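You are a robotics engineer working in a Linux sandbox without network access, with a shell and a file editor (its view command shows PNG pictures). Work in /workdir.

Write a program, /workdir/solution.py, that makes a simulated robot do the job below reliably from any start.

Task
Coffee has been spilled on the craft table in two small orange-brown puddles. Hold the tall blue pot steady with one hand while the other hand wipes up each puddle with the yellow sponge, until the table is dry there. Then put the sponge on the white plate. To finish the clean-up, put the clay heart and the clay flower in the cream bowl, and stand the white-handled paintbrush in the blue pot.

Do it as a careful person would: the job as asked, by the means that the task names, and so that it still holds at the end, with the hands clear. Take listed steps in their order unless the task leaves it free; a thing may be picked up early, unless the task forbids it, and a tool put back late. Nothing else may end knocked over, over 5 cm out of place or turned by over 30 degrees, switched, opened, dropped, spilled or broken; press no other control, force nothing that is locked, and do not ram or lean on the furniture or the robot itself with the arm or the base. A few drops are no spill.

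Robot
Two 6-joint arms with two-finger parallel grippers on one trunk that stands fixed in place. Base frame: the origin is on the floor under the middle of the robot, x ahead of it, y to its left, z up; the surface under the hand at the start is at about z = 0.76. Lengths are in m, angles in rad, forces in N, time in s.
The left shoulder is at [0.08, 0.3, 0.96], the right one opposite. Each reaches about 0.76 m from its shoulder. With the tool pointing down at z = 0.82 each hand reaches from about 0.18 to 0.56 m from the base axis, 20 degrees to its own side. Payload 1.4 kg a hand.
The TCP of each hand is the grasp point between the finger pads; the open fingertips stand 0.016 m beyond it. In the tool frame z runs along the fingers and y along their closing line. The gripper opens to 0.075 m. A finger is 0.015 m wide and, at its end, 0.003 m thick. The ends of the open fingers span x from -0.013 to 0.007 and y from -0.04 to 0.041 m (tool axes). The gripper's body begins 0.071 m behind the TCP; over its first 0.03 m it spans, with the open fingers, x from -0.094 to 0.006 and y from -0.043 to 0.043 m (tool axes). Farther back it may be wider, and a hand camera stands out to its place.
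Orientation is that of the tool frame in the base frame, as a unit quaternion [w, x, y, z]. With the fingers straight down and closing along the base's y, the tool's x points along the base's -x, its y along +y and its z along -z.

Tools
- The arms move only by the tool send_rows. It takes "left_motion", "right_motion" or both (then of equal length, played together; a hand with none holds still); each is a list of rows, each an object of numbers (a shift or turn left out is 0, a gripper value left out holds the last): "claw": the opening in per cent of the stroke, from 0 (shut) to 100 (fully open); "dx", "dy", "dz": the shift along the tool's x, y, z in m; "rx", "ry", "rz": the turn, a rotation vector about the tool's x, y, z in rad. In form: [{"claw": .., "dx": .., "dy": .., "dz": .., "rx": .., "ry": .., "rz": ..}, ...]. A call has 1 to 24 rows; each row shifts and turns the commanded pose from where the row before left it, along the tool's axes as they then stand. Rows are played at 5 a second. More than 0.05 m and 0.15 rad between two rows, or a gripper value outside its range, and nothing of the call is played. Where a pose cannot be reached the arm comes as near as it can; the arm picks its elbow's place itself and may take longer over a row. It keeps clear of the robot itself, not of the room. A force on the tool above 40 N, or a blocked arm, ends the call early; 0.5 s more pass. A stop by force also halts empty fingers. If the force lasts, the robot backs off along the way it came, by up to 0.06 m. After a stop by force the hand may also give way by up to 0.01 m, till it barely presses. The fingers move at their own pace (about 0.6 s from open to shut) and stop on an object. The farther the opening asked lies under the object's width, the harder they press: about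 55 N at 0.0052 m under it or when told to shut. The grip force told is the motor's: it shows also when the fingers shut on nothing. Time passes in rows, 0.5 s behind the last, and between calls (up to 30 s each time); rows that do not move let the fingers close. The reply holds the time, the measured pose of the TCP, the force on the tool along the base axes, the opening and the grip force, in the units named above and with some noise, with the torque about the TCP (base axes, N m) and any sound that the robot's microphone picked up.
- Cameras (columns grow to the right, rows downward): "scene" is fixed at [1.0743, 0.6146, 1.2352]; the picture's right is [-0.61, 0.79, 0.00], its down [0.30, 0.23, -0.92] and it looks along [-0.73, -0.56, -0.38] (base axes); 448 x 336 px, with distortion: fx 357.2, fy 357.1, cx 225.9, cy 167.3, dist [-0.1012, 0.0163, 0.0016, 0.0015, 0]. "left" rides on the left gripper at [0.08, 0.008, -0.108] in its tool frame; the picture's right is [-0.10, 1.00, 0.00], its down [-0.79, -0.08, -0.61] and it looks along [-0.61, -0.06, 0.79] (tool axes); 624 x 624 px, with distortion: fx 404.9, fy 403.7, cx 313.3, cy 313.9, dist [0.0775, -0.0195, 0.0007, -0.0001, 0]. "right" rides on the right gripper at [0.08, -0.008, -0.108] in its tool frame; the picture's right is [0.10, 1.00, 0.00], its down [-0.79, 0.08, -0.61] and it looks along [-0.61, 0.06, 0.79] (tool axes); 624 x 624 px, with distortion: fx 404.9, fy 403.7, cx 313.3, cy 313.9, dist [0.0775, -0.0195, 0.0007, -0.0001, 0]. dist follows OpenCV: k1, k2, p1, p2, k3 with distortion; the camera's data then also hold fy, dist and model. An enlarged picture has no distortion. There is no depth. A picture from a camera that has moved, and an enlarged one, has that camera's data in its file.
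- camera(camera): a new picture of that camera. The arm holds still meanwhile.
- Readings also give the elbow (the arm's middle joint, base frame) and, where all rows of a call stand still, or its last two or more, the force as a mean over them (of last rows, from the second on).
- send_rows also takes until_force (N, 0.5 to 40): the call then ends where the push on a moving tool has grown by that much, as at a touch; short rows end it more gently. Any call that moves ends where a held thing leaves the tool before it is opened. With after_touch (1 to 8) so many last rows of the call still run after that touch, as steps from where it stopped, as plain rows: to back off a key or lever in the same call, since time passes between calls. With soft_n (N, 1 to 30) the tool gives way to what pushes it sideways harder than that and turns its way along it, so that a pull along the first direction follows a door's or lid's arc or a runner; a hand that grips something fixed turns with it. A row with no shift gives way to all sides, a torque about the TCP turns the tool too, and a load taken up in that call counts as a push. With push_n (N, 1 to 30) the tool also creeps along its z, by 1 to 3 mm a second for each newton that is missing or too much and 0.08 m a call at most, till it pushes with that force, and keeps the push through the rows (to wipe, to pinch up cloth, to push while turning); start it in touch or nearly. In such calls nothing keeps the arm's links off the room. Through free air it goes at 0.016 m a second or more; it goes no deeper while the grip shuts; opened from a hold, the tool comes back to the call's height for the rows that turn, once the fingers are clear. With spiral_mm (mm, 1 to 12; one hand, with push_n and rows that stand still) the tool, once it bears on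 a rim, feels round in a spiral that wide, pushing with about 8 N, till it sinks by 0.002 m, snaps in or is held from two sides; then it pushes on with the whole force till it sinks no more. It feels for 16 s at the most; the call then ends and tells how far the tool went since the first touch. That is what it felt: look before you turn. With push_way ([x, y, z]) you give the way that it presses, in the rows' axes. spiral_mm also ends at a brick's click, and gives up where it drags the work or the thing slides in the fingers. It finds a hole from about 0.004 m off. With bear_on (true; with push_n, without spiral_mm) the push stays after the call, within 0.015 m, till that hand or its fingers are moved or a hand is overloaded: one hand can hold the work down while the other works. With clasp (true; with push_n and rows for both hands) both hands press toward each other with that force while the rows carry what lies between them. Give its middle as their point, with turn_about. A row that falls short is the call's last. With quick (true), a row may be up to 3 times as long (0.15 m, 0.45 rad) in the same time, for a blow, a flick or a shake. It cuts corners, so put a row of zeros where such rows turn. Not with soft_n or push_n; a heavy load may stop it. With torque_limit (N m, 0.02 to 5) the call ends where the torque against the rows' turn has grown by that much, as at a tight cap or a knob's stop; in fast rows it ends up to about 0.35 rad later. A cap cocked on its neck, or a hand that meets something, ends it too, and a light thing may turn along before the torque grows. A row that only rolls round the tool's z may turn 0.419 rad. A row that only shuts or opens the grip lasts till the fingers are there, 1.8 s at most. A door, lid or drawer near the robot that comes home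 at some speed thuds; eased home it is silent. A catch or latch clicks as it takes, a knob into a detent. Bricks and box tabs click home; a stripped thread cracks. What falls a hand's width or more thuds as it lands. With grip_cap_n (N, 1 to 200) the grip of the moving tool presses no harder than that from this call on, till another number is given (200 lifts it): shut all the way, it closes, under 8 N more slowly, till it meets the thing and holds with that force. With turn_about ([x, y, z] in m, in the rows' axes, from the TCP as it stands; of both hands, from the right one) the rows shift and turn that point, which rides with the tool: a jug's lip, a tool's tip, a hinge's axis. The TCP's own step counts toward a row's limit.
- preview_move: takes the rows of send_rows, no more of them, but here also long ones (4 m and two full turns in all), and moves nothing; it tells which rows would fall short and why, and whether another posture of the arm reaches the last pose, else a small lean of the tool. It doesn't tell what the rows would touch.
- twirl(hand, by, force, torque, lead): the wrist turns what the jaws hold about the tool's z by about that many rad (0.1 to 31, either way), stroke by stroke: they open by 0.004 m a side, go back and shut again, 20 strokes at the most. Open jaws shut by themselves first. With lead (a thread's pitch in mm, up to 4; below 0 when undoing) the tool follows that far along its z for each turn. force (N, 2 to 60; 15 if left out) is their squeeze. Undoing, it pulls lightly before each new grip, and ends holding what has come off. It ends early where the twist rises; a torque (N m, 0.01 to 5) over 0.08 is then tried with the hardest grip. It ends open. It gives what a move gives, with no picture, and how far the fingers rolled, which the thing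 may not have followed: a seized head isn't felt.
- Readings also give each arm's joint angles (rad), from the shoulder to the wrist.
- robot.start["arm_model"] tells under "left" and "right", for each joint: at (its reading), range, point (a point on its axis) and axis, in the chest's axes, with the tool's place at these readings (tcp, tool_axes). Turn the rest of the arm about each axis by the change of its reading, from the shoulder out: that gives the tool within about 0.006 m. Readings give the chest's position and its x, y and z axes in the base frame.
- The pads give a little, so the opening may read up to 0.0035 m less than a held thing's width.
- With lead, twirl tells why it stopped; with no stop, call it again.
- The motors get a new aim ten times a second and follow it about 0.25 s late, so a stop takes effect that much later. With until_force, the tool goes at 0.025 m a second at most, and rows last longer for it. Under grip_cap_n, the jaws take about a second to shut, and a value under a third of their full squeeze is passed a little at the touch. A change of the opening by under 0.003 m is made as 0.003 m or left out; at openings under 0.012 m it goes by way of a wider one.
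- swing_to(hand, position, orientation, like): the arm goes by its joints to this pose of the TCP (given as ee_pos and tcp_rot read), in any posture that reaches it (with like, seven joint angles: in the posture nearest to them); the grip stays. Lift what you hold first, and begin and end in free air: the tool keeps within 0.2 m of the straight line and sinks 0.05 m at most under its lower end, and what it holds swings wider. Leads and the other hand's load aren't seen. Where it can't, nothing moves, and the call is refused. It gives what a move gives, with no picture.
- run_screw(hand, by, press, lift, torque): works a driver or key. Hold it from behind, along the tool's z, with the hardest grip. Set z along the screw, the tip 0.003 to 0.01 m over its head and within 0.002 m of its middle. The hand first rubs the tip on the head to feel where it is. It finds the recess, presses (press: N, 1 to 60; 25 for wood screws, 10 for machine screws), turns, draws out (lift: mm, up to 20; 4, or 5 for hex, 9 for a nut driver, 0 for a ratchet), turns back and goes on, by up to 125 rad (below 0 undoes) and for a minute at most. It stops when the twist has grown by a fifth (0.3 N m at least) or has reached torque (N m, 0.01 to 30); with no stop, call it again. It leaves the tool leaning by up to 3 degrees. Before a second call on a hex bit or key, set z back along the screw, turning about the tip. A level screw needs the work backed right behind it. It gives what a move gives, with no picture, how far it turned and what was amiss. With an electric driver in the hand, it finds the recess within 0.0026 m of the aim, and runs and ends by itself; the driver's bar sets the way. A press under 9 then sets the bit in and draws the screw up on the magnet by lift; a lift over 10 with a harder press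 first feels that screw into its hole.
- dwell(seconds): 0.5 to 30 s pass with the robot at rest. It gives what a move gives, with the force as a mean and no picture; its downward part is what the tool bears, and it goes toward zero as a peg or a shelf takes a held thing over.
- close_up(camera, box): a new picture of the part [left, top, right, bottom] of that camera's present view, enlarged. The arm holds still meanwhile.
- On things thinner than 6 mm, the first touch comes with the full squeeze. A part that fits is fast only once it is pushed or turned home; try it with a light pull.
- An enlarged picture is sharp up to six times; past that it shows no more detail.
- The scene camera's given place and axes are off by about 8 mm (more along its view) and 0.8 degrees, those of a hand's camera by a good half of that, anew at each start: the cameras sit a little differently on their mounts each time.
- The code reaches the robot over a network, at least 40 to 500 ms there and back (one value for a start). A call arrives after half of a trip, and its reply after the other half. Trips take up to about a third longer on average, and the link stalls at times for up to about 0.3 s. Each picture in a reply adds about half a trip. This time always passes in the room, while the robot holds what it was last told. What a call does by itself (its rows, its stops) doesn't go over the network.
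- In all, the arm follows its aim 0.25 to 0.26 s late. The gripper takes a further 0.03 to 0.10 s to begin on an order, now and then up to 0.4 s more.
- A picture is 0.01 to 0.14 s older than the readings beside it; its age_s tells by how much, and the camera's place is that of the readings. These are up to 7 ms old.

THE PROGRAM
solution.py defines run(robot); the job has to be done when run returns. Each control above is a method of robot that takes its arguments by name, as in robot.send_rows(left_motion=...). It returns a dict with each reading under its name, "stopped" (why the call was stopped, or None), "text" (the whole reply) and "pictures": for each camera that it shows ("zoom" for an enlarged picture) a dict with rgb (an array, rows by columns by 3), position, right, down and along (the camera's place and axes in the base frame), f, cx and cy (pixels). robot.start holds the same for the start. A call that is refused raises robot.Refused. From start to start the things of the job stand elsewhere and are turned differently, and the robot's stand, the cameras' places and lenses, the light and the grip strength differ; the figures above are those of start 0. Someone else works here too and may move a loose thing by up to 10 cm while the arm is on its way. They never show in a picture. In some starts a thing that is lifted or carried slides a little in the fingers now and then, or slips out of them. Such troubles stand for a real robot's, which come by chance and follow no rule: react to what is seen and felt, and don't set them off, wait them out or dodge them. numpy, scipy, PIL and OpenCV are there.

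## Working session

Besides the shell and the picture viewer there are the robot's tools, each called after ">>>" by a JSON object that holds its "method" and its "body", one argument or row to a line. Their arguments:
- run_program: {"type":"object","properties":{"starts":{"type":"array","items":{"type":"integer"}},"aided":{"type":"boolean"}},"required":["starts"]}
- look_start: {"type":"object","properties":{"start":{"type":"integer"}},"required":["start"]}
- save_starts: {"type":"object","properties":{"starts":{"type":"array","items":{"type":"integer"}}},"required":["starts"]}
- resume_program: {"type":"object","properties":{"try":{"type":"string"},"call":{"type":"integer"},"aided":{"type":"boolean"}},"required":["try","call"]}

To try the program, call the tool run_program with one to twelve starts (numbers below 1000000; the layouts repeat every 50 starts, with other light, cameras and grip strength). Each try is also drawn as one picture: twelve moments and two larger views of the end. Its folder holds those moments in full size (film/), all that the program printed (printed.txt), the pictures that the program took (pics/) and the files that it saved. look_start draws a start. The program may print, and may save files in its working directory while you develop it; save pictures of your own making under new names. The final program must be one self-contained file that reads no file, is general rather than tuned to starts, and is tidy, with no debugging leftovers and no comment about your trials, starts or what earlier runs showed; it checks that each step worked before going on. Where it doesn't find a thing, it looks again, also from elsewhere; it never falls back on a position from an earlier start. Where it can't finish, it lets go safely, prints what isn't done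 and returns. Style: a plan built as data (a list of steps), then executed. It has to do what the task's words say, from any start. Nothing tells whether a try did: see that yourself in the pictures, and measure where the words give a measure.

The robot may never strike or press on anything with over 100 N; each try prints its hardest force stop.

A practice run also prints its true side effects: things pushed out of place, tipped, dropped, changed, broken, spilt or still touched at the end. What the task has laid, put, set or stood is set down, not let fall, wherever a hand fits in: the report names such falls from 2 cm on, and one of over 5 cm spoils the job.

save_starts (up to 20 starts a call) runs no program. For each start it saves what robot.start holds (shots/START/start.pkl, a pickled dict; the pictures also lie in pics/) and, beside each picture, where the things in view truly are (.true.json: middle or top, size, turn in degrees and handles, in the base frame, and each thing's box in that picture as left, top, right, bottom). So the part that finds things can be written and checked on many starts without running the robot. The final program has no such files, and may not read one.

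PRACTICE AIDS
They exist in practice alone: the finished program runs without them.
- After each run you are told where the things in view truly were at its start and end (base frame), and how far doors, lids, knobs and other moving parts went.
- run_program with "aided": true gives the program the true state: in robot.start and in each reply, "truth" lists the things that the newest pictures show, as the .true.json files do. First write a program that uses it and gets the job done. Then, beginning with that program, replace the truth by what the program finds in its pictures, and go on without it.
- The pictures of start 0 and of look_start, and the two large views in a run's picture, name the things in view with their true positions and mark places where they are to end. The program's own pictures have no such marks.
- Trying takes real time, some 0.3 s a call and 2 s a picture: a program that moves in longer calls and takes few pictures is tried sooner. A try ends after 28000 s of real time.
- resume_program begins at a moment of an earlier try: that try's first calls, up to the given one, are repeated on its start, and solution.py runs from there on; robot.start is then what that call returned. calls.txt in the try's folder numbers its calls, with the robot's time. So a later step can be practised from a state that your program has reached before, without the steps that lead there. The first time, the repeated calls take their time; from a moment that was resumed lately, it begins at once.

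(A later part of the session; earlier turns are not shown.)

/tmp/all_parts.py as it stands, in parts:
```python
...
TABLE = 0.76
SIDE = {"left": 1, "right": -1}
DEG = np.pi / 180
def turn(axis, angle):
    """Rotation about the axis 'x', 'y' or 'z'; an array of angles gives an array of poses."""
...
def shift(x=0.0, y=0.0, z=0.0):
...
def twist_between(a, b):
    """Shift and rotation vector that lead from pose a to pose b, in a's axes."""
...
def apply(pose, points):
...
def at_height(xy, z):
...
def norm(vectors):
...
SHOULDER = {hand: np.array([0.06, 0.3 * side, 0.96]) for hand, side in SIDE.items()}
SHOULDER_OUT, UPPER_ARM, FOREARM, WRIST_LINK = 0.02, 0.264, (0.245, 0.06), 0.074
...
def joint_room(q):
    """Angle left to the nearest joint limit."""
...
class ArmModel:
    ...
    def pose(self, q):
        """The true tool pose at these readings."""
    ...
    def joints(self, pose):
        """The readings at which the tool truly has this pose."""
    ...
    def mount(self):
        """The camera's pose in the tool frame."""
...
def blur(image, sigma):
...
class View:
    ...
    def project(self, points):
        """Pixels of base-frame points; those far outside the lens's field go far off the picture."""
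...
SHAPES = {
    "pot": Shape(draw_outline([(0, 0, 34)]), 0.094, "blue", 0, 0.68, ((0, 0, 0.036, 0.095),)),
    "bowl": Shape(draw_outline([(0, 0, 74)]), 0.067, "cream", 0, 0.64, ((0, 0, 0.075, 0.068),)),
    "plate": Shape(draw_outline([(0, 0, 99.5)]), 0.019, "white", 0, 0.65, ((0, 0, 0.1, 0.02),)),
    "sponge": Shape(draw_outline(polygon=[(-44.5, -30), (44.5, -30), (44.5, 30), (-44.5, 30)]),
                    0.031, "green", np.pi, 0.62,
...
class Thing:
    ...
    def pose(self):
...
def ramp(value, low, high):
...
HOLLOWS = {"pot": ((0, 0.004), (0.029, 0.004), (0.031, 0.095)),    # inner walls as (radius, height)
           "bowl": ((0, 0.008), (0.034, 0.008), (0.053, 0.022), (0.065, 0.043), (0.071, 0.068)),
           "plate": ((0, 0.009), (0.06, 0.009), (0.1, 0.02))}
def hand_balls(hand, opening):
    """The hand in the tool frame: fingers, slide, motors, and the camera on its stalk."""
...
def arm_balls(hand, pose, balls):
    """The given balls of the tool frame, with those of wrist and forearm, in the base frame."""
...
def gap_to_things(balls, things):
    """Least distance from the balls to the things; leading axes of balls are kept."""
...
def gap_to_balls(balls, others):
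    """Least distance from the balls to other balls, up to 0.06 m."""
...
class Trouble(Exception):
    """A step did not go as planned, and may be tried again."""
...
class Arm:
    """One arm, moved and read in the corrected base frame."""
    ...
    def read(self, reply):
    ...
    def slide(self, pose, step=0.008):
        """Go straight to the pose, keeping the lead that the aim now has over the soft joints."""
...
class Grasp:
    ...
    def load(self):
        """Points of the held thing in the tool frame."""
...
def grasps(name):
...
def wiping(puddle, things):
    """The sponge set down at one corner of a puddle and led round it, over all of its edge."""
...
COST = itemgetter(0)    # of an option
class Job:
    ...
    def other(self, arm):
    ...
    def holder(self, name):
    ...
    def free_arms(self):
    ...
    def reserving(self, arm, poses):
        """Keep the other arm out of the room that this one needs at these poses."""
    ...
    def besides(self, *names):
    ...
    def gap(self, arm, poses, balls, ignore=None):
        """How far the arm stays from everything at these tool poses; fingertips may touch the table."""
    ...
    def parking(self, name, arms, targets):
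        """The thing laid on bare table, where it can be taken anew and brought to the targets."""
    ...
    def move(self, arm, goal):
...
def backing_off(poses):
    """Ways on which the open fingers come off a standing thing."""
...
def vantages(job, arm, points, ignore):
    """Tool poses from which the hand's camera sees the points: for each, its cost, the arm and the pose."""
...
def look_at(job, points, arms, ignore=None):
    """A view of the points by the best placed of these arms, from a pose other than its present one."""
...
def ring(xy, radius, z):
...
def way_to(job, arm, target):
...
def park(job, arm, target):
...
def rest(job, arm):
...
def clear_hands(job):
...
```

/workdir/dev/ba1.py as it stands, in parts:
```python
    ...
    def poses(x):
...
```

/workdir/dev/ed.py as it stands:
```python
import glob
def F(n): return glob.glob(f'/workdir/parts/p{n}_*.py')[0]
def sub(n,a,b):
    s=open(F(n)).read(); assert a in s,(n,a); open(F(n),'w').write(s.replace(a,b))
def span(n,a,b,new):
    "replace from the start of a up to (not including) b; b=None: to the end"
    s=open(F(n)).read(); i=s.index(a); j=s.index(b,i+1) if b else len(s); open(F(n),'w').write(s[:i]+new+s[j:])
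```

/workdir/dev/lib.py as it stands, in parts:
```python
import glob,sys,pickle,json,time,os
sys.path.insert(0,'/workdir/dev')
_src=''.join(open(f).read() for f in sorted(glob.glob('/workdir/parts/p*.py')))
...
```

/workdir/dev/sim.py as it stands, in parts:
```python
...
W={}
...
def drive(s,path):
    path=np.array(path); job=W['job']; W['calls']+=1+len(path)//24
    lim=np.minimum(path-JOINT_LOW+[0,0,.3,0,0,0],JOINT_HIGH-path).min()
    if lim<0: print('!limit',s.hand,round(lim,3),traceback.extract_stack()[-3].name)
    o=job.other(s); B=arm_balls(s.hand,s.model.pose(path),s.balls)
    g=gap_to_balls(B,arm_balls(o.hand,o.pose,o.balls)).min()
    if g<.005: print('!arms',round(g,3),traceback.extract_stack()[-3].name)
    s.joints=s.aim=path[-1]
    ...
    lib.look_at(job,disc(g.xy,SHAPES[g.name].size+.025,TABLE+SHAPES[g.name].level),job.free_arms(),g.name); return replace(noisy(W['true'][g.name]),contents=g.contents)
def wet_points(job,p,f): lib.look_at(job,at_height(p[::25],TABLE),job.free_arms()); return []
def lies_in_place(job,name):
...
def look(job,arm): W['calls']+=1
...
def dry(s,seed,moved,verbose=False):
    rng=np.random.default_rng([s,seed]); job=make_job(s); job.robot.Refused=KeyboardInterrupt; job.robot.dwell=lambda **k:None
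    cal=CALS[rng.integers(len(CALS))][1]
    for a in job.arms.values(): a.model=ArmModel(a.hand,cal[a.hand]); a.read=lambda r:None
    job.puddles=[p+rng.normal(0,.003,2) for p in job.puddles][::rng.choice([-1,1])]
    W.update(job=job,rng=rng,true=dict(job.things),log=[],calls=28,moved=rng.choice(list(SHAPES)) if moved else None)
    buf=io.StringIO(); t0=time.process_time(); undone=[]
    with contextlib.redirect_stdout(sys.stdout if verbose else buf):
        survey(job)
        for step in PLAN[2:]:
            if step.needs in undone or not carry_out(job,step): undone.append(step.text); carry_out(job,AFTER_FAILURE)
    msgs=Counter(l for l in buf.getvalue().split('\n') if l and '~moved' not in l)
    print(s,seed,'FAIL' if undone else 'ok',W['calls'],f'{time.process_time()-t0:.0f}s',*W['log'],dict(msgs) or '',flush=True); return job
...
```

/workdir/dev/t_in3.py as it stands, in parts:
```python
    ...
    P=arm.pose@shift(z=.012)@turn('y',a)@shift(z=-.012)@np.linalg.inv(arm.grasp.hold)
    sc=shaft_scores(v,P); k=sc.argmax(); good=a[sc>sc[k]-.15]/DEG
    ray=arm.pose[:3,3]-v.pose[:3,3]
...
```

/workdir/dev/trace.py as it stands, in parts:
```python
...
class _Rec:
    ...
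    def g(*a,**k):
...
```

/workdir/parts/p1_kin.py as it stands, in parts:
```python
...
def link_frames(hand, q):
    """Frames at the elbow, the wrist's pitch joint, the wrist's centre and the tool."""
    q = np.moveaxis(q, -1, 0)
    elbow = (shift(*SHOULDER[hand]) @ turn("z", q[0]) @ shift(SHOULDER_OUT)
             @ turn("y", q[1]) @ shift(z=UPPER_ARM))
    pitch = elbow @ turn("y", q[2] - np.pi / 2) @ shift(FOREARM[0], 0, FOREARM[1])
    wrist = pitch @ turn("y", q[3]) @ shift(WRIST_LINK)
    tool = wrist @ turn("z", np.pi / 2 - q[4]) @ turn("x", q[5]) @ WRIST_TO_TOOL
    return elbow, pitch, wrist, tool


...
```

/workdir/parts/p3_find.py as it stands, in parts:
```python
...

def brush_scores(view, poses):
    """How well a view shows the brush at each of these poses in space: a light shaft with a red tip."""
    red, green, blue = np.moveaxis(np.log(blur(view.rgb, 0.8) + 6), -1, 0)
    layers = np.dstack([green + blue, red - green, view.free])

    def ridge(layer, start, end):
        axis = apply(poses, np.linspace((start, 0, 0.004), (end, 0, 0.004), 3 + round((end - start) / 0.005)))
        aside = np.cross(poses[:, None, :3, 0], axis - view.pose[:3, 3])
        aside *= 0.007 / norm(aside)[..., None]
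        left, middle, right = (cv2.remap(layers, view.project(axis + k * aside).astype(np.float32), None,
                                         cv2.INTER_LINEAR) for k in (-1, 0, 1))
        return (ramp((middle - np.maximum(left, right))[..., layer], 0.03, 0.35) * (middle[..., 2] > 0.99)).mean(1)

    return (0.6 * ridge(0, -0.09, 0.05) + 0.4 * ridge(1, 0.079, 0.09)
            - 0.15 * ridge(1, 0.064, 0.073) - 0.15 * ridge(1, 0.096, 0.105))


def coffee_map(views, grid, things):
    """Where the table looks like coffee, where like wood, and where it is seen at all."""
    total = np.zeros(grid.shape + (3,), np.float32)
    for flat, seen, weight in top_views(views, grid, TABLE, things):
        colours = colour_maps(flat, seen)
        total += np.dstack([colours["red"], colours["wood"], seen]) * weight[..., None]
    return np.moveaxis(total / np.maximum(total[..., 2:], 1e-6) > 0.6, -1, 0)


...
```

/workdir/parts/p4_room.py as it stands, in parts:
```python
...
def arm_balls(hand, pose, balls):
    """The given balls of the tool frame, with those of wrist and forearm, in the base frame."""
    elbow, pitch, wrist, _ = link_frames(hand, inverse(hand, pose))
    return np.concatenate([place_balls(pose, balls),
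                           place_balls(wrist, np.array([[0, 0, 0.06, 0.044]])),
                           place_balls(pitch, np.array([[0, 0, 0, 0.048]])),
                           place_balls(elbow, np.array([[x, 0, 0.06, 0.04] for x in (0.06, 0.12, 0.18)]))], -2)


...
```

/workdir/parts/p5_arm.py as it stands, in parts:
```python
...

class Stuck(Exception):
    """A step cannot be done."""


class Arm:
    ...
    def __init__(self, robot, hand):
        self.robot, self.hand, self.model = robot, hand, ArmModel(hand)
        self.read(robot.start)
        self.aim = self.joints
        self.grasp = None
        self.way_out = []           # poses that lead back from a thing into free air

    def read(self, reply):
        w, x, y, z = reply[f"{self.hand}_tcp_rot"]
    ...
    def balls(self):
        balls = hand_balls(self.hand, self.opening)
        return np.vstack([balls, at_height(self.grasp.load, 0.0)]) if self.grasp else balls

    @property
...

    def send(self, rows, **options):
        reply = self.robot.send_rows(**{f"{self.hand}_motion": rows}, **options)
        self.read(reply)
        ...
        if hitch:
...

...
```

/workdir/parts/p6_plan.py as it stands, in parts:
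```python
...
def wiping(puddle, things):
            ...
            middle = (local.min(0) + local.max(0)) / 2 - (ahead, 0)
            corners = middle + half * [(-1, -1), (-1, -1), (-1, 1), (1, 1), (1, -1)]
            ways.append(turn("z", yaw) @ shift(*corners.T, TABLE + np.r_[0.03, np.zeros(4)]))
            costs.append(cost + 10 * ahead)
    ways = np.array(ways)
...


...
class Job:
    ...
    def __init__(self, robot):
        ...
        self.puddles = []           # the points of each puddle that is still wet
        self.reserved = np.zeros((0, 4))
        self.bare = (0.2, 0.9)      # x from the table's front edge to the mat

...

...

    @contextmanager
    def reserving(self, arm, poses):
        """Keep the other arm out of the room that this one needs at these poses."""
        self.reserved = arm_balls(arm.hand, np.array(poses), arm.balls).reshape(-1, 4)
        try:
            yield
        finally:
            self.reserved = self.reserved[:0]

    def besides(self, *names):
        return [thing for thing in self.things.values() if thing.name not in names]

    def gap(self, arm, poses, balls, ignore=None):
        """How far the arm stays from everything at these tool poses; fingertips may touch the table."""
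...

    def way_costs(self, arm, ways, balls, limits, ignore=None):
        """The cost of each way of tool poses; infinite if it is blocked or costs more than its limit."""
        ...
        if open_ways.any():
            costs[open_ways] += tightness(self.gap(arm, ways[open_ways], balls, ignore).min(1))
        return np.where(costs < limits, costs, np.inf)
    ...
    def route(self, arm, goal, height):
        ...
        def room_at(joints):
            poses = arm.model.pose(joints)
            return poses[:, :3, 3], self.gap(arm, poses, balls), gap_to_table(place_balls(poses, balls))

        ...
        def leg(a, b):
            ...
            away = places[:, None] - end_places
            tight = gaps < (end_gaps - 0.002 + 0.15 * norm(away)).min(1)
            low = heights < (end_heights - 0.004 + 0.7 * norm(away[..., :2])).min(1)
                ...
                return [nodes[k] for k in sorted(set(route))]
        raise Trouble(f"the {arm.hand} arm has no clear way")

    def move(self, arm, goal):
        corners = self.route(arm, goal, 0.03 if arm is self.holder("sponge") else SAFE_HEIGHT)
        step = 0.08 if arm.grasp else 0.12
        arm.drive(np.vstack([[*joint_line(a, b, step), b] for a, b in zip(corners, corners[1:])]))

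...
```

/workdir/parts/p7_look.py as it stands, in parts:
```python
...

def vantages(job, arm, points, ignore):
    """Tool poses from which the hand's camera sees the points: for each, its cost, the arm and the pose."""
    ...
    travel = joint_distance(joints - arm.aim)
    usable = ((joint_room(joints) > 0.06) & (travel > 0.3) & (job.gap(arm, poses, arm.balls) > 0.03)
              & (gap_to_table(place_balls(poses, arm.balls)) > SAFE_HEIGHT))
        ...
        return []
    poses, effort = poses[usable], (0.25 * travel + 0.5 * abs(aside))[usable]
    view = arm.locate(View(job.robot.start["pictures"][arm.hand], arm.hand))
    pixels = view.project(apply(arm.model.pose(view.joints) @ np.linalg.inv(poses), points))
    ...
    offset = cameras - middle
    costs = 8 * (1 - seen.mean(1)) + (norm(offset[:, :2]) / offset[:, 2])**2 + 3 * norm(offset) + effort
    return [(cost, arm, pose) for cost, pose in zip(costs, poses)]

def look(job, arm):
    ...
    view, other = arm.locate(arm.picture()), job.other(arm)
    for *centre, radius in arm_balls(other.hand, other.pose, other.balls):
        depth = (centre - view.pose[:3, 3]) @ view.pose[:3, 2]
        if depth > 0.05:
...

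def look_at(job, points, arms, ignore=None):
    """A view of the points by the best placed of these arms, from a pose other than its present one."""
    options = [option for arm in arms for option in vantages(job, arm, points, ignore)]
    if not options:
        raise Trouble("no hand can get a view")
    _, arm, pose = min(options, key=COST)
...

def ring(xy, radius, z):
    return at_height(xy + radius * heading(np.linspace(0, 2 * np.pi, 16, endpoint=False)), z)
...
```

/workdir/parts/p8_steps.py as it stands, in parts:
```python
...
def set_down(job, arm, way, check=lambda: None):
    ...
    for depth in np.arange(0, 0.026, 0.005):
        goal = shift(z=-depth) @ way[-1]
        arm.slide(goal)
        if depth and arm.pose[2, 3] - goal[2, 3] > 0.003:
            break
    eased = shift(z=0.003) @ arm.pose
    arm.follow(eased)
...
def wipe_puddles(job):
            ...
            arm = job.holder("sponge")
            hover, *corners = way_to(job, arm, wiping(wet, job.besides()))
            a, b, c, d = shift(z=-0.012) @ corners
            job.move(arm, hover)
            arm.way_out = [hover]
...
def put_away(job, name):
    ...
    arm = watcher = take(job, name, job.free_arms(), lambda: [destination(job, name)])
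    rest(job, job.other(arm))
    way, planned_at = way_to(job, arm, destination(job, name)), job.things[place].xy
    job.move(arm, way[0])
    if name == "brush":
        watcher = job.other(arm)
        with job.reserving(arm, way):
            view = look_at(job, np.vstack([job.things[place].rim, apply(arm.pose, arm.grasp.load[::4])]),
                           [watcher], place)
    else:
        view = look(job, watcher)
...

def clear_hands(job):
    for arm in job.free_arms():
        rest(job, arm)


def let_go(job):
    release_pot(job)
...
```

```bash
cd /workdir/dev && export OMP_NUM_THREADS=1 OPENBLAS_NUM_THREADS=1; cat > /tmp/e.py <<'E'
import sys; sys.path.insert(0,'/workdir/dev')
from ed import *
span(3,'def brush_scores(','def coffee_map','''def along_brush(view, layers, poses, stations, offsets):
    """A picture's layers for each offset beside the brush, each pose of it, and each station along it."""
    axis = apply(poses, np.outer(stations, (1, 0, 0)) + (0, 0, SHAPES["brush"].level))
    aside = np.cross(poses[:, None, :3, 0], axis - view.pose[:3, 3])
    aside /= norm(aside)[..., None]
    return np.array([cv2.remap(layers, view.project(axis + offset * aside).astype(np.float32), None, cv2.INTER_LINEAR)
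                     for offset in offsets])


def brush_scores(view, poses):
    """How well a view shows the brush at each of these poses in space: a light shaft with a red tip."""
    red, green, blue = np.moveaxis(np.log(blur(view.rgb, 0.8) + 6), -1, 0)
    layers = np.dstack([green + blue, red - green, view.free])

    def ridge(layer, start, end):
        stations = np.linspace(start, end, 3 + round((end - start) / 0.005))
        left, middle, right = along_brush(view, layers, poses, stations, (-0.007, 0, 0.007))
        return (ramp((middle - np.maximum(left, right))[..., layer], 0.03, 0.35) * (middle[..., 2] > 0.99)).mean(1)

    return (0.6 * ridge(0, -0.09, 0.05) + 0.4 * ridge(1, 0.079, 0.09)
            - 0.15 * ridge(1, 0.064, 0.073) - 0.15 * ridge(1, 0.096, 0.105))


def rod_scores(view, poses):
    """How well a view shows a rod like the brush within 0.01 m of each pose, before any background."""
    red, green, blue = np.moveaxis(np.log(blur(view.rgb, 0.8) + 20), -1, 0)
    layers = np.dstack([0.6 * green, blue - red, red - green, view.free])
    strips = along_brush(view, layers, poses, np.linspace(-0.087, 0.087, 96), np.linspace(-0.017, 0.017, 35))
    strips = strips.reshape(35, len(poses), 12, 8, 4).mean(3)
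    middle = (strips[5:-7] + strips[7:-5]) / 2
    to_left, to_right = (middle - strips[:-12])[..., :3], (middle - strips[12:])[..., :3]
    contrast = (to_left * to_right).sum(-1) / (np.maximum(norm(to_left), norm(to_right)) + 1e-6)
    seen = middle[..., 3] > 0.7
    return ((ramp(contrast, 0.03, 0.15) * seen).sum(-1) / np.maximum(seen.sum(-1), 7)).max(0)


''')
sub(7,'''def vantages(job, arm, points, ignore):''','''def vantages(job, arm, points, ignore, facing):''')
sub(7,'''    costs = 8 * (1 - seen.mean(1)) + (norm(offset[:, :2]) / offset[:, 2])**2 + 3 * norm(offset) + effort
''','''    slant = norm(np.cross(offset, facing)) / (offset @ facing)
    costs = 8 * (1 - seen.mean(1)) + slant**2 + 3 * norm(offset) + effort
''')
sub(7,'''    for *centre, radius in arm_balls(other.hand, other.pose, other.balls):
        depth''','''    for *centre, radius in arm_balls(other.hand, other.pose, hand_balls(other.hand, other.opening)):
        depth''')
sub(7,'''def look_at(job, points, arms, ignore=None):
    """A view of the points by the best placed of these arms, from a pose other than its present one."""
    options = [option for arm in arms for option in vantages(job, arm, points, ignore)]''','''def look_at(job, points, arms, ignore=None, facing=(0, 0, 1)):
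    """A view of the points from the side that they face, by the best placed of these arms at a new pose."""
    options = [option for arm in arms for option in vantages(job, arm, points, ignore, facing)]''')
sub(7,'''def wet_points(''','''def watch_brush(job, arm):
    """The other hand's view of the brush over the pot; checks that it has not swivelled in the fingers."""
    watcher, pot, hold = job.other(arm), job.things["pot"], arm.grasp.hold
    points = np.vstack([pot.rim, apply(arm.pose, arm.grasp.load[::4])])
    side = arm.pose[:3, 1] * np.sign(arm.pose[:2, 1] @ (SHOULDER[watcher.hand][:2] - pot.xy))
    angles = np.arange(-90, 91) * DEG
    holds = hold @ shift(z=0.012) @ turn("y", angles) @ shift(z=-0.012)
    scores = []
    for _ in range(3):
        view = look_at(job, points, [watcher], "pot", side + (0, 0, 1))
        scores.append(rod_scores(view, arm.pose @ np.linalg.inv(holds)) - 0.1 * ramp(abs(angles), 0, 15 * DEG))
        mean = np.convolve(np.mean(scores, 0), np.ones(3) / 3, "same")
        if abs(angles[mean > mean.max() - 0.2]).max() < 12 * DEG and mean.max() > 0.55:
            break
    if abs(angles[mean.argmax()]) > 6 * DEG and mean.max() > 0.5:
        arm.grasp = replace(arm.grasp, hold=holds[mean.argmax()])
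        raise Trouble("the brush has swivelled in the fingers")
    return view


def wet_points(''')
sub(8,'''            view = look_at(job, np.vstack([job.things[place].rim, apply(arm.pose, arm.grasp.load[::4])]),
                           [watcher], place)
''','''            view = watch_brush(job, arm)
''')
sub(8,'''        goal = shift(z=-depth) @ way[-1]
        arm.slide(goal)
''','''        goal = shift(z=-depth) @ way[-1]
        if joint_room(arm.model.joints(goal)) < 0.015:
            break
        arm.slide(goal)
''')
E
python3 /tmp/e.py; cd ..; cat > dev/sim_extra.py <<'E'
def rod_scores(view,poses):
    arm=W['job'].holder('brush'); w=W['job'].other(arm); ray=arm.pose[:3,3]-(w.pose@w.model.mount())[:3,3]
    if getattr(arm,'sw',None) is not arm.has:
        arm.sw=arm.has; a=W['rng'].uniform(-50,50)*DEG if 'swivel' in sys.argv and not W.get('swv') else 0; W['swv']=1
        arm.has=arm.sw=replace(arm.has,hold=arm.has.hold@shift(z=.012)@turn('y',a)@shift(z=-.012))
        if a: W['log'].append(f'sw{a/DEG:.0f}')
    W['log'].append(f'side{abs(ray@arm.pose[:3,1])/norm(ray):.2f}')
    x=(arm.pose@np.linalg.inv(arm.has.hold))[:3,0]
    return .3+.7*np.exp(-(np.arccos(np.clip(poses[:,:3,0]@x,-1,1))/(6*DEG))**2)
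lib.rod_scores=rod_scores
E
sed -i "s/W.update(job=job,/W.update(swv=0,job=job,/" dev/sim.py
sed -i 's/sc=shaft_scores(v,P)/sc=rod_scores(v,P)/' dev/t_in3.py; python3 dev/t_in3.py | tail -3; (python3 dev/sim.py 2 40 swivel > /tmp/s0.txt 2>&1 &  python3 dev/sim.py 12 40 moved > /tmp/s1.txt 2>&1; wait); wc -l /tmp/s0.txt /tmp/s1.txt; cat /tmp/s0.txt | sed 's/spL.*flR//' | cut -c1-250; grep -h "{\|FAIL\|Error" /tmp/s1.txt | cut -c1-330
```

```text
019_start37 1 0.88 a  -1 range  -3   7 far 0.46 nominal 0.88 side 0.54 0.0s
019_start39 0 1.00 a -29 range -30 -26 far 0.63 nominal 0.23 side 0.89 0.0s
019_start39 1 0.78 a -27 range -30 -24 far 0.27 nominal 0.18 side 0.84 0.0s
   40 /tmp/s0.txt
   40 /tmp/s1.txt
   80 total
0 2 ok 177 9s 25 brR25 sw-33 side0.91 side0.75 side0.91 side0.82 {'stand the paintbrush in the pot: the brush has swivelled in the fingers': 1}
1 2 ok 179 7s 25 brR30 sw-28 side0.96 side0.97 side0.96 side0.89 {'stand the paintbrush in the pot: the brush has swivelled in the fingers': 1}
2 2 ok 204 10s 15 brR-5 sw-43 side0.96 side0.97 side0.96 brR-5 side0.96 {'stand the paintbrush in the pot: the brush has swivelled in the fingers': 1, 'stand the paintbrush in the pot: the brush cannot be brought there in this grasp': 1}
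3 2 ok 176 8s 20 brR30 sw-8 side0.86 side0.86 {'stand the paintbrush in the pot: the brush has swivelled in the fingers': 1}
4 2 ok 205 9s 30 brR30 brL0 sw22 side0.93 side0.97 side0.97 side1.00 {'stand the paintbrush in the pot: the brush has swivelled in the fingers': 1}
5 2 ok 206 7s 35 brR10 sw27 side0.88 side0.97 side0.95 brR-10 side0.94 {'stand the paintbrush in the pot: the brush has swivelled in the fingers': 1, 'stand the paintbrush in the pot: the brush cannot be brought there in this grasp': 1}
6 2 ok 176 6s 35 brR25 sw-20 side0.65 side0.72 side0.65 side0.77 {'stand the paintbrush in the pot: the brush has swivelled in the fingers': 1}
7 2 ok 181 8s 40 brR-5 sw22 side0.97 side0.95 side0.97 side0.95 {'stand the paintbrush in the pot: the brush has swivelled in the fingers': 1}
8 2 FAIL 159 7s 40 brR10 sw-48 side0.95 side0.91 side0.95 {'stand the paintbrush in the pot: the brush has swivelled in the fingers': 1, 'stand the paintbrush in the pot: there is no room to put the brush down': 1, 'put down what is held: there is no
9 2 ok 170 6s 25 brR0 sw8 side0.99 side0.99 {'stand the paintbrush in the pot: the brush has swivelled in the fingers': 1}
10 2 ok 177 7s 30 brR0 sw-8 side0.96 side0.97 {'stand the paintbrush in the pot: the brush has swivelled in the fingers': 1}
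11 2 ok 183 17s 25 brR30 sw15 side0.86 side0.74 side0.86 side0.99 {'stand the paintbrush in the pot: the brush has swivelled in the fingers': 1}
12 2 ok 206 10s 40 brR5 sw-11 side1.00 side0.98 side1.00 brR10 side0.88 {'stand the paintbrush in the pot: the brush has swivelled in the fingers': 1, 'stand the paintbrush in the pot: the brush cannot be brought there in this grasp': 1}
13 2 ok 182 7s 40 brR35 sw-35 side0.86 side0.97 side1.00 side0.80 {'stand the paintbrush in the pot: the brush has swivelled in the fingers': 1}
14 2 ok 178 11s 25 brR-10 sw27 side0.95 side0.87 side0.95 side0.95 {'stand the paintbrush in the pot: the brush has swivelled in the fingers': 1}
15 2 ok 173 6s 45 brR0 sw4 side0.85 
16 2 ok 224 14s 40 brR0 sw-44 side0.96 side0.96 side0.96 brR5 side0.94 {'stand the paintbrush in the pot: the brush has swivelled in the fingers': 1, 'stand the paintbrush in the pot: the brush cannot be brought there in this grasp': 1}
17 2 ok 204 9s 25 brR0 sw-36 side0.86 side0.88 side0.86 brR-5 side0.95 {'stand the paintbrush in the pot: the brush has swivelled in the fingers': 1, 'stand the paintbrush in the pot: the brush cannot be brought there in this grasp': 1}
18 2 ok 184 8s 40 brR0 sw-10 side0.96 side0.95 side0.96 side0.94 {'stand the paintbrush in the pot: the brush has swivelled in the fingers': 1}
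19 2 ok 232 9s 30 brR-5 brR-5 sw-39 side0.95 side0.95 side0.97 brR5 side1.00 {'stand the paintbrush in the pot: the brush has swivelled in the fingers': 1, 'stand the paintbrush in the pot: the brush cannot be brought there in this grasp': 1}
20 2 ok 177 10s 25 brR-25 sw36 side0.96 side0.97 side0.96 side1.00 {'stand the paintbrush in the pot: the brush has swivelled in the fingers': 1}
21 2 ok 192 19s 30 brR10 sw16 side0.91 side0.95 side0.91 side0.94 {'stand the paintbrush in the pot: the brush has swivelled in the fingers': 1}
22 2 ok 189 11s 40 brR-5 sw-7 side0.96 side0.96 {'stand the paintbrush in the pot: the brush has swivelled in the fingers': 1}
23 2 ok 206 10s 30 brR30 sw36 side0.87 side0.99 side0.85 brR30 side0.87 {'stand the paintbrush in the pot: the brush has swivelled in the fingers': 1, 'stand the paintbrush in the pot: the brush cannot be brought there in this grasp': 1}
24 2 ok 204 8s 25 brR15 sw45 side0.72 side0.76 side0.72 brR0 side0.94 {'stand the paintbrush in the pot: the brush has swivelled in the fingers': 1, 'stand the paintbrush in the pot: the brush cannot be brought there in this grasp': 1}
25 2 ok 205 9s 45 brR30 sw40 side0.94 side0.79 side0.94 brR15 side0.77 {'stand the paintbrush in the pot: the brush has swivelled in the fingers': 1, 'stand the paintbrush in the pot: the brush cannot be brought there in this grasp': 1}
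26 2 ok 205 8s 25 brR-10 sw-27 side0.98 side0.96 side0.98 brR-5 side0.98 {'stand the paintbrush in the pot: the brush has swivelled in the fingers': 1, 'stand the paintbrush in the pot: the brush cannot be brought there in this grasp': 1}
27 2 ok 176 7s 25 brR25 sw-10 side0.72 side0.70 side0.72 side0.72 {'stand the paintbrush in the pot: the brush has swivelled in the fingers': 1}
28 2 ok 195 17s 25 brR5 sw11 side0.90 side0.85 side0.90 side0.95 {'stand the paintbrush in the pot: the brush has swivelled in the fingers': 1}
29 2 ok 230 10s 40 brR45 brL0 sw-22 side0.82 side0.91 side0.92 brL5 side0.74 {'stand the paintbrush in the pot: the brush has swivelled in the fingers': 1, 'stand the paintbrush in the pot: the brush cannot be brought there in this grasp': 1}
30 2 ok 179 19s 20 brR0 sw3 side0.96 
31 2 ok 203 9s 30 brR30 sw-34 side0.76 side0.74 side0.90 side0.77 {'stand the paintbrush in the pot: the brush has swivelled in the fingers': 1}
32 2 ok 180 8s 30 brR-5 sw-14 side0.99 side0.99 side0.99 side0.89 {'stand the paintbrush in the pot: the brush has swivelled in the fingers': 1}
33 2 ok 206 7s 45 brR-5 sw-50 side0.98 side0.99 side0.98 brR5 side0.96 {'stand the paintbrush in the pot: the brush has swivelled in the fingers': 1, 'stand the paintbrush in the pot: the brush cannot be brought there in this grasp': 1}
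34 2 ok 180 9s 35 brR-20 sw24 side0.99 side0.92 side0.99 side0.99 {'stand the paintbrush in the pot: the brush has swivelled in the fingers': 1}
35 2 ok 178 8s 45 brR25 sw11 side0.81 side0.93 side0.97 side0.81 {'stand the paintbrush in the pot: the brush has swivelled in the fingers': 1}
36 2 ok 176 8s 30 brR10 sw33 side0.96 side0.98 side0.96 side0.94 {'stand the paintbrush in the pot: the brush has swivelled in the fingers': 1}
37 2 ok 207 9s 35 brR15 sw-22 side0.94 side0.90 side0.94 brR0 side0.92 {'stand the paintbrush in the pot: the brush has swivelled in the fingers': 1, 'stand the paintbrush in the pot: the brush cannot be brought there in this grasp': 1}
38 2 ok 204 8s 35 brR25 brR0 sw-12 side0.96 side0.96 side0.96 side0.89 {'stand the paintbrush in the pot: the brush has swivelled in the fingers': 1}
39 2 ok 210 11s 25 brR-5 sw-48 side0.98 side0.88 side0.98 brR-5 side0.98 {'stand the paintbrush in the pot: the brush has swivelled in the fingers': 1, 'stand the paintbrush in the pot: the brush cannot be brought there in this grasp': 1}
10 12 ok 215 20s spL35 poR5 <pot [ 0.48 -0.11]>[ 0.54 -0.03]> poR25 spL35 poR10 heR30 flR30 brR-5 side0.96 {'hold the pot steady: no hold on the pot leaves room to wipe': 1}
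14 12 ok 207 11s spL30 poR-5 heR25 flR20 brR-10 <pot [ 0.4  -0.11]>[ 0.44 -0.04]> side0.95 brR-5 side0.92 {'stand the paintbrush in the pot: the brush cannot be brought there in this grasp': 1}
18 12 ok 175 7s spL35 poR30 heR25 flR35 brR0 <brush [ 0.42 -0.27]>[ 0.43 -0.19]> brR5 side0.78 {'!arms 0.005 wipe_puddles': 1}
```

```bash
cd /workdir && export OMP_NUM_THREADS=1 OPENBLAS_NUM_THREADS=1; python3 - <<'E'
s=open('dev/sim_extra.py').read()
s=s.replace("a=W['rng'].uniform(-50,50)*DEG if","a=W['rng'].uniform(10,90)*DEG*np.sign(arm.has.hold[1,1])*(1 if arm.has.hold[0,3]>.005 else -1) if")
s=s.replace("if a: W['log'].append(f'sw{a/DEG:.0f}')","if a: W['log'].append(f'x{arm.grasp.hold[0,3]:.3f} sw{a/DEG:.0f} endz{(arm.grasp.hold@np.linalg.inv(arm.has.hold)@[-.09,0,0,1])[2]:.2f}')")
open('dev/sim_extra.py','w').write(s)
E
(python3 dev/sim.py 3 40 swivel > /tmp/s0.txt 2>&1 &  python3 dev/sim.py 4 40 swivel > /tmp/s1.txt 2>&1; wait); cat /tmp/s0.txt /tmp/s1.txt | sed 's/spL.*flR//; s/{.*cannot.*/PARK/; s/{.*//; s/side[0-9.]* //g' | grep "FAIL\|PARK"; grep -h "!" /tmp/s0.txt /tmp/s1.txt | grep -o "^[0-9]* [0-9]*\|'![^']*'"
```

```text
4 3 FAIL 184 9s 30 brR40 brL0 x0.033 sw67 endz-0.11 
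11 4 FAIL 177 30s 20 brR30 x0.040 sw-51 endz-0.09 
25 4
'!arms 0.002 withdraw'
```

```bash
cd /workdir/dev && export OMP_NUM_THREADS=1 OPENBLAS_NUM_THREADS=1; cat > /tmp/e.py <<'E'
import sys; sys.path.insert(0,'/workdir/dev')
from ed import *
sub(6,'''            corners = middle + half * [(-1, -1), (-1, -1), (-1, 1), (1, 1), (1, -1)]
            ways.append(turn("z", yaw) @ shift(*corners.T, TABLE + np.r_[0.03, np.zeros(4)]))
''','''            lap = middle + half * [(-1, -1), (-1, -1), (-1, 0), (-1, 1), (0, 1), (1, 1), (1, 0), (1, -1), (0, -1)]
            ways.append(turn("z", yaw) @ shift(*lap.T, TABLE + np.r_[0.03, np.zeros(8)]))
''')
sub(8,'''            hover, *corners = way_to(job, arm, wiping(wet, job.besides()))
            a, b, c, d = shift(z=-0.012) @ corners
''','''            hover, *lap = way_to(job, arm, wiping(wet, job.besides()))
            a, b, c, d = shift(z=-0.012) @ lap[::2]
''')
sub(8,'with job.reserving(arm, way):','with job.reserving(arm, [*way, *backing_off(way[-1])]):')
sub(8,'''            rest(job, job.other(arm))
            park(job, arm, job.parking(arm.grasp.name, [arm], []))
''','''            name, hold = arm.grasp.name, arm.grasp.hold     # the table turns back what has swivelled too far
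            arm.grasp = min(grasps(name), key=lambda grasp: norm(twist_between(grasp.hold, hold)))
            rest(job, job.other(arm))
            park(job, arm, job.parking(name, [arm], []))
''')
E
python3 /tmp/e.py; cd ..; python3 dev/sim.py one 4 3 swivel;  python3 dev/sim.py one 11 4 swivel; python3 dev/sim.py one 18 12 moved; sed -i 's/if g<.005:/if g<.012:/' dev/sim.py
(timeout 520 python3 dev/sim.py 20 80 moved > /tmp/s0.txt 2>&1 &  timeout 520 python3 dev/sim.py 22 80 moved > /tmp/s1.txt 2>&1; wait); wc -l /tmp/s0.txt /tmp/s1.txt; grep -h "{\|FAIL\|Error" /tmp/s0.txt /tmp/s1.txt | cut -c1-330
```

```text
stand the paintbrush in the pot: the brush has swivelled in the fingers
stand the paintbrush in the pot: the brush cannot be brought there in this grasp
4 3 ok 229 13s spL35 poR15 heR45 flR30 brR40 brL0 x0.033 sw67 endz-0.11 side0.85 side0.97 side0.95 brR25 side0.70 
stand the paintbrush in the pot: the brush has swivelled in the fingers
take the hands clear: the left arm has no clear way
take the hands clear: the left arm has no clear way
take the hands clear: the left arm has no clear way
take the hands clear: the left arm has no clear way
take the hands clear: the left arm has no clear way
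take the hands clear: the left arm has no clear way
take the hands clear: the left arm has no clear way
take the hands clear: the left arm has no clear way
11 4 FAIL 177 36s spL35 poR-10 heR20 flR20 brR30 x0.040 sw-51 endz-0.09 side0.98 side0.72 side0.98 side0.98 
!arms 0.005 wipe_puddles
stand the paintbrush in the pot: ~moved
18 12 ok 175 10s spL35 poR30 heR25 flR35 brR0 <brush [ 0.42 -0.27]>[ 0.43 -0.19]> brR5 side0.78 
Still running in the background as job /tmp/bash_jobs.1000/6ce8e7f650fe (pid 6313).
```

```bash
cd /workdir; tail -n +17 /tmp/bash_jobs.1000/6ce8e7f650fe/stdout;  export OMP_NUM_THREADS=1 OPENBLAS_NUM_THREADS=1; sed -i 's/for a in(.*/for a in((11,4),):/' /tmp/d1.py; python3 /tmp/d1.py swivel; cat > /tmp/d3.py <<'E'
import sys; sys.path.insert(0,'dev')
from sim import *
d0=Arm.drive
def drive(s,path):
    job=W['job']; o=job.other(s); B=arm_balls(s.hand,s.model.pose(np.array(path)),s.balls); O=arm_balls(o.hand,o.pose,o.balls); g=gap_to_balls(B,O)
    if g.min()<.012:
        b=B[g.argmin()]; D=cdist(b[:,:3],O[:,:3])-b[:,3:]-O[:,3]; i,j=np.unravel_index(D.argmin(),D.shape); print(i,len(b),b[i],j,len(O),O[j],g[:40])
    d0(s,path)
Arm.drive=drive; dry(18,12,True,True)
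E
python3 /tmp/d3.py
```

```text
  37 /tmp/s0.txt
  37 /tmp/s1.txt
  74 total
1 20 FAIL 176 68s spL40 <sponge [0.5  0.09]>[0.45 0.16]> spL40 poR10 heR40 flR25 brR35 {'stand the paintbrush in the pot: the left arm has no clear way': 8}
13 20 ok 214 24s spL45 poR20 <pot [ 0.54 -0.14]>[ 0.53 -0.06]> poR20 spL45 poR20 heR40 flR45 brR30 side0.88 {'hold the pot steady: no hold on the pot leaves room to wipe': 1}
1 22 FAIL 176 64s spL40 poR10 heR30 flR25 <flower [ 0.61 -0.14]>[ 0.57 -0.19]> flR30 brR30 {'stand the paintbrush in the pot: the left arm has no clear way': 8}
6 22 FAIL 174 48s spL45 poR10 <pot [ 0.46 -0.2 ]>[ 0.5  -0.28]> poR15 heR40 flR30 brR10 {'stand the paintbrush in the pot: the left arm has no clear way': 8}
15 22 ok 180 9s spL45 poR-10 heR40 flR45 brR0 <pot [ 0.47 -0.15]>[ 0.52 -0.12]> side0.86 side0.96 {'!arms -0.002 withdraw': 1, '!arms 0.007 rest': 1}
18 22 ok 177 9s spL40 poR20 heR35 <heart [ 0.59 -0.18]>[ 0.61 -0.11]> heR45 flR35 brR0 side0.96 {'!arms 0.005 wipe_puddles': 1, '!arms 0.006 withdraw': 1}
25 22 ok 175 10s spL35 poR-5 heR35 <bowl [ 0.48 -0.3 ]>[ 0.53 -0.35]> flR40 brR30 side0.83 {'!arms 0.007 withdraw': 1}
29 22 ok 209 9s spL45 poR10 heR40 flR40 <pot [ 0.45 -0.12]>[ 0.46 -0.19]> brR15 side0.88 brR-5 side0.94 {'stand the paintbrush in the pot: the brush cannot be brought there in this grasp': 1}
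36 22 ok 174 10s spL40 poR0 <flower [ 0.61 -0.08]>[ 0.58 -0.02]> heR25 flR30 flR25 brR10 side0.96 {'!arms 0.001 look_at': 1}
stand the paintbrush in the pot: the brush has swivelled in the fingers
aim [-1.4372  0.5907  1.1556  1.3534  0.5721 -1.538 ] room 0.06279237540177207 
 [[-0.5367 -0.1157  0.8358  0.2329]
 [-0.0625  0.9933  0.0974 -0.1058]
 [-0.8415  0.     -0.5403  0.9987]
 [ 0.      0.      0.      1.    ]] pot [ 0.3805 -0.0863] gap [0.045] goal [0.3  0.36 0.98] other [ 0.3426 -0.1068  1.0865]
11 4 FAIL 177 36s spL35 poR-10 heR20 flR20 brR30 x0.040 sw-51 endz-0.09 side0.98 side0.72 side0.98 side0.98 

76 148 [ 0.4987 -0.0319  0.7621  0.    ] 87 149 [ 0.4999 -0.0363  0.76    0.    ] [0.0236 0.0167 0.0102 0.005  0.0067 0.0128 0.0128 0.0128 0.0128 0.0128 0.0129 0.013  0.0174 0.0238 0.031  0.031  0.0309 0.0309 0.0309 0.0309 0.0309 0.0255 0.0204 0.0159 0.0128 0.0144 0.0167
 0.0194 0.0219 0.0247 0.0278 0.031  0.0238 0.0174 0.013  0.0143 0.0165 0.0192 0.0221 0.0249]
!arms 0.005 follow
76 148 [ 0.4988 -0.0319  0.7565  0.    ] 87 149 [ 0.4999 -0.0363  0.76    0.    ] [0.0057 0.0067 0.014  0.0221 0.0304]
!arms 0.006 follow
stand the paintbrush in the pot: ~moved
18 12 ok 175 10s spL35 poR30 heR25 flR35 brR0 <brush [ 0.42 -0.27]>[ 0.43 -0.19]> brR5 side0.78 
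```

```bash
cd /workdir/dev && export OMP_NUM_THREADS=1 OPENBLAS_NUM_THREADS=1; cat > /tmp/e.py <<'E'
import sys; sys.path.insert(0,'/workdir/dev')
from ed import *
sub(1,'''             @ turn("y", q[1]) @ shift(z=UPPER_ARM))
    pitch = elbow @ turn("y", q[2] - np.pi / 2) @ shift(FOREARM[0], 0, FOREARM[1])
''','''             @ turn("y", q[1]) @ shift(z=UPPER_ARM) @ turn("y", q[2] - np.pi / 2))
    pitch = elbow @ shift(FOREARM[0], 0, FOREARM[1])
''')
sub(4,'for x in (0.06, 0.12, 0.18)]))], -2)','for x in (0, 0.06, 0.12, 0.18)]))], -2)')
sub(5,'''        balls = hand_balls(self.hand, self.opening)
        return np.vstack([balls, at_height(self.grasp.load, 0.0)]) if self.grasp else balls
''','''        """The hand and what it carries; a dish that it holds stays on the table."""
        balls, carries = hand_balls(self.hand, self.opening), self.grasp and self.grasp.name not in HOLLOWS
        return np.vstack([balls, at_height(self.grasp.load, 0.0)]) if carries else balls
''')
sub(7,'''    poses, effort = poses[usable], (0.25 * travel + 0.5 * abs(aside))[usable]
''','''    across_body = ramp(-SIDE[arm.hand] * joints[:, 0], 0.9, 1.4)
    poses, effort = poses[usable], (0.25 * travel + abs(aside) + 0.5 * yaw**4 + 3 * across_body)[usable]
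''')
span(7,'    if not options:\n        raise Trouble("no hand','def ring(','''    for _, arm, pose in sorted(options, key=COST)[:24:3]:
        with suppress(Blocked):
            job.move(arm, pose)
            return look(job, arm)
    raise Trouble("no hand can get a view")


''')
sub(6,'raise Trouble(f"the {arm.hand} arm has no clear way")','raise Blocked(f"the {arm.hand} arm has no clear way")')
sub(5,'''class Stuck(''','''class Blocked(Trouble):
    """An arm has not moved, because something is in its way."""


class Stuck(''')
sub(7,'side + (0, 0, 1))','side + (0, 0, 1.6))')
sub(8,'''def clear_hands(job):
''','''def clear_hands(job):
    with suppress(Blocked):         # either arm may have to make way for the other
        rest(job, job.free_arms()[-1])
''')
E
python3 /tmp/e.py; cd ..; 
(timeout 500 python3 dev/sim.py 20 80 moved > /tmp/s0.txt 2>&1 &  timeout 500 python3 dev/sim.py 22 80 moved > /tmp/s1.txt 2>&1; wait); wc -l /tmp/s0.txt /tmp/s1.txt; grep -h "{\|FAIL\|Error" /tmp/s0.txt /tmp/s1.txt | cut -c1-330; cat /tmp/s[01].txt | grep -o "side[0-9.]*" | sort | cut -c5-7 | uniq -c | tr '\n' ' '
```

```text
  43 /tmp/s0.txt
  45 /tmp/s1.txt
  88 total
13 20 ok 215 23s spL45 poR20 <pot [ 0.54 -0.14]>[ 0.53 -0.06]> poR20 spL45 poR20 heR40 flR45 brR30 side0.88 {'hold the pot steady: no hold on the pot leaves room to wipe': 1}
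29 20 ok 175 7s spL45 poR10 heR40 <bowl [ 0.52 -0.38]>[ 0.52 -0.43]> flR40 brR15 side0.83 {'!arms 0.004 rest': 1}
15 22 ok 182 9s spL45 poR-10 heR40 flR40 brR0 <pot [ 0.47 -0.15]>[ 0.52 -0.12]> side0.86 side0.96 {'!arms -0.002 withdraw': 1, '!arms 0.007 rest': 1}
25 22 ok 175 10s spL35 poR-5 heR35 <bowl [ 0.48 -0.3 ]>[ 0.53 -0.35]> flR40 brR30 side0.74 {'!arms 0.007 withdraw': 1}
29 22 ok 209 7s spL45 poR10 heR40 flR40 <pot [ 0.45 -0.12]>[ 0.46 -0.19]> brR15 side0.88 brR-5 side0.94 {'stand the paintbrush in the pot: the brush cannot be brought there in this grasp': 1}
36 22 ok 174 8s spL40 poR0 <flower [ 0.61 -0.08]>[ 0.58 -0.02]> heR25 flR25 flR25 brR10 side0.83 {'!arms 0.004 look_at': 1}
      5 0.2       1 0.3       3 0.4       2 0.5       6 0.6      11 0.7      28 0.8      39 0.9 
```

```bash
cd /workdir; export OMP_NUM_THREADS=1 OPENBLAS_NUM_THREADS=1; sed -i 's/dry(18,12,True,True)/[dry(*a,True,True) for a in((29,20),(15,22),(25,22),(36,22))]/; s/print(i,len(b)/print(s.hand,s.opening,i,len(b)/' /tmp/d3.py; python3 /tmp/d3.py; grep -h "side0.[234]" /tmp/s[01].txt
```

```text
put the clay heart in the bowl: ~moved
right 0.04 70 76 [ 0.3739 -0.106   1.0818  0.044 ] 35 76 [ 0.398  -0.074   1.1203  0.008 ] [0.0587 0.0566 0.055  0.0541 0.0539 0.0542 0.0552 0.0552 0.0432 0.0327 0.0238 0.0171 0.0134 0.013  0.0153 0.0191 0.0174 0.0105 0.0054 0.0035 0.0061 0.0124 0.0216 0.0327 0.045  0.0581 0.06
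 0.06   0.06   0.06   0.06   0.06   0.06   0.06   0.06   0.06   0.06   0.06   0.06   0.06  ]
!arms 0.004 move
29 20 ok 175 7s spL45 poR10 heR40 <bowl [ 0.52 -0.38]>[ 0.52 -0.43]> flR40 brR15 side0.83 
right 0.031 69 76 [ 0.4304 -0.0629  1.0568  0.019 ] 69 149 [ 0.4156 -0.0302  1.0575  0.019 ] [ 0.0464  0.0394  0.0328  0.025   0.0177  0.011   0.0052  0.0006 -0.0021]
!arms -0.002 follow
right 0.031 69 76 [ 0.4197 -0.0748  1.0598  0.019 ] 69 149 [ 0.4156 -0.0302  1.0575  0.019 ] [0.0068 0.0195 0.0342 0.0502 0.06   0.06   0.06   0.06   0.06   0.06   0.06   0.06   0.06   0.06   0.06   0.06   0.06   0.06   0.06   0.06   0.06  ]
!arms 0.007 move
stand the paintbrush in the pot: ~moved
15 22 ok 182 8s spL45 poR-10 heR40 flR40 brR0 <pot [ 0.47 -0.15]>[ 0.52 -0.12]> side0.86 side0.96 
right 0.031 69 76 [0.3706 0.0053 1.0494 0.019 ] 44 149 [0.3984 0.0312 1.0533 0.0125] [0.0504 0.0459 0.039  0.0316 0.0246 0.0183 0.013  0.009  0.0067]
!arms 0.007 follow
put the clay heart in the bowl: ~moved
25 22 ok 175 10s spL35 poR-5 heR35 <bowl [ 0.48 -0.3 ]>[ 0.53 -0.35]> flR40 brR30 side0.74 
put the clay flower in the bowl: ~moved
right 0.04 70 76 [ 0.338  -0.0428  1.1581  0.044 ] 19 76 [0.362  0.0124 1.1656 0.0125] [0.06   0.06   0.06   0.06   0.06   0.06   0.06   0.06   0.0534 0.0469 0.0412 0.0363 0.0321 0.0286 0.0227 0.0166 0.0123 0.0091 0.0055 0.0042 0.0055 0.0092 0.015  0.0225 0.0312 0.0409 0.0498
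 0.0504 0.0529 0.0573 0.06   0.06   0.06   0.06   0.06   0.06   0.06   0.06   0.06   0.06  ]
!arms 0.004 move
36 22 ok 174 10s spL40 poR0 <flower [ 0.61 -0.08]>[ 0.58 -0.02]> heR25 flR25 flR25 brR10 side0.83 
1 20 ok 177 13s spL40 <sponge [0.5  0.09]>[0.45 0.16]> spL40 poR10 heR40 flR25 brR35 side0.28 
3 20 ok 176 10s spL25 <sponge [0.46 0.15]>[0.5  0.21]> spL25 poR25 heR20 flR40 brR25 side0.25 
31 20 ok 195 13s spL0 <sponge [0.54 0.2 ]>[0.62 0.21]> push spL45 poR20 heR40 flR35 brR30 side0.40 
1 21 ok 175 7s spL40 poR10 heR40 flR25 <flower [ 0.61 -0.14]>[ 0.54 -0.15]> flR25 brR30 side0.22 
1 22 ok 177 14s spL40 poR10 heR30 flR25 <flower [ 0.61 -0.14]>[ 0.57 -0.19]> flR30 brR30 side0.41 
6 22 ok 174 8s spL45 poR10 <pot [ 0.46 -0.2 ]>[ 0.5  -0.28]> poR15 heR40 flR30 brR10 side0.42 
13 22 ok 176 7s spL45 poR20 <plate [0.48 0.43]>[0.57 0.38]> heR45 flR40 brR40 side0.30 
1 23 ok 177 15s spL40 poR-5 <plate [0.54 0.38]>[0.55 0.31]> heR40 flR25 brR30 side0.26 
3 23 ok 177 8s spL25 poR25 heR15 <bowl [ 0.39 -0.38]>[ 0.44 -0.4 ]> flR40 brR25 side0.23 
```

```bash
cd /workdir/dev && export OMP_NUM_THREADS=1 OPENBLAS_NUM_THREADS=1; cat > /tmp/e.py <<'E'
import sys; sys.path.insert(0,'/workdir/dev')
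from ed import *
span(6,'    def gap(self','    def way_costs','''    def gaps(self, arm, poses, balls, ignore=None):
        """How far the arm stays from table, things and other arm at these tool poses; fingertips may touch the table."""
        placed, other = arm_balls(arm.hand, poses, balls), self.other(arm)
        taken = arm_balls(other.hand, np.array([other.pose, *other.way_out, *other.reserved]), other.balls)
        x, _, z, radius = np.moveaxis(placed, -1, 0)
        over_table = np.where(radius > 0.004, z - TABLE, 1)
        over_mat = np.maximum(self.bare[1] + 0.005 - x, z - TABLE - 0.005)
        return np.stack([(np.minimum(over_table, over_mat) - radius).min(-1),
                         gap_to_things(placed, self.besides(ignore)),
                         gap_to_balls(placed, taken.reshape(-1, 4)) - 0.015], -1)

''')
sub(6,'self.gap(arm, ways[open_ways], balls, ignore).min(1)','self.gaps(arm, ways[open_ways], balls, ignore).min((1, 2))')
sub(6,'self.gap(arm, poses, balls), gap_to','self.gaps(arm, poses, balls), gap_to')
sub(6,'0.15 * norm(away)).min(1)','0.15 * norm(away)[..., None]).min(1)')
sub(7,'(job.gap(arm, poses, arm.balls) > 0.03)','(job.gaps(arm, poses, arm.balls).min(1) > 0.03)')
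span(6,'    @contextmanager','    def besides','')
sub(6,'        self.reserved = np.zeros((0, 4))\n','        self.moved_last = None\n')
sub(6,'''        step = 0.08 if arm.grasp else 0.12
''','''        step, self.moved_last = 0.08 if arm.grasp else 0.12, arm
''')
sub(5,'''back from a thing into free air
''','''back from a thing into free air
        self.reserved = []
''')
sub(5,'''    def send(self''','''    @contextmanager
    def reserving(self, poses):
        """Keep the other arm out of the room that this one needs at these poses."""
        self.reserved = poses
        try:
            yield
        finally:
            self.reserved = []

    def send(self''')
sub(8,'job.reserving(arm, ','arm.reserving(')
span(8,'def clear_hands','def let_go','''def clear_hands(job):
    for arm in sorted(job.free_arms(), key=lambda arm: arm is not job.moved_last):
        with suppress(Blocked):         # the other arm may have to make way first
            rest(job, arm)
    for arm in job.free_arms():
        rest(job, arm)


''')
sub(7,'''    for _ in range(3):
        view = look_at(job, points, [watcher], "pot", side + (0, 0, 1.6))''','''    for steepness in (1.6, 0.8, 0.6):
        view = look_at(job, points, [watcher], "pot", side + (0, 0, steepness))''')
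E
python3 /tmp/e.py; cd ..; 
(timeout 500 python3 dev/sim.py 24 80 moved > /tmp/s0.txt 2>&1 &  timeout 500 python3 dev/sim.py 22 80 moved > /tmp/s1.txt 2>&1; wait); wc -l /tmp/s0.txt /tmp/s1.txt; grep -h "{\|FAIL\|Error" /tmp/s0.txt /tmp/s1.txt | cut -c1-330
```

```text
  41 /tmp/s0.txt
  45 /tmp/s1.txt
  86 total
12 24 ok 202 12s spL40 <sponge [0.52 0.14]>[0.51 0.06]> spL30 spL40 poR-10 heR30 flR35 brR0 side0.68 {'hold the pot steady: no hold on the pot leaves room to wipe': 1}
25 24 ok 212 29s spL35 poR10 <pot [ 0.46 -0.06]>[ 0.48 -0.  ]> poR20 spL35 poR15 heR35 flR40 brR30 side0.62 {'hold the pot steady: no hold on the pot leaves room to wipe': 1}
29 22 ok 209 8s spL45 poR10 heR40 flR40 <pot [ 0.45 -0.12]>[ 0.46 -0.19]> brR15 side0.88 brR-5 side0.94 {'stand the paintbrush in the pot: the brush cannot be brought there in this grasp': 1}
```

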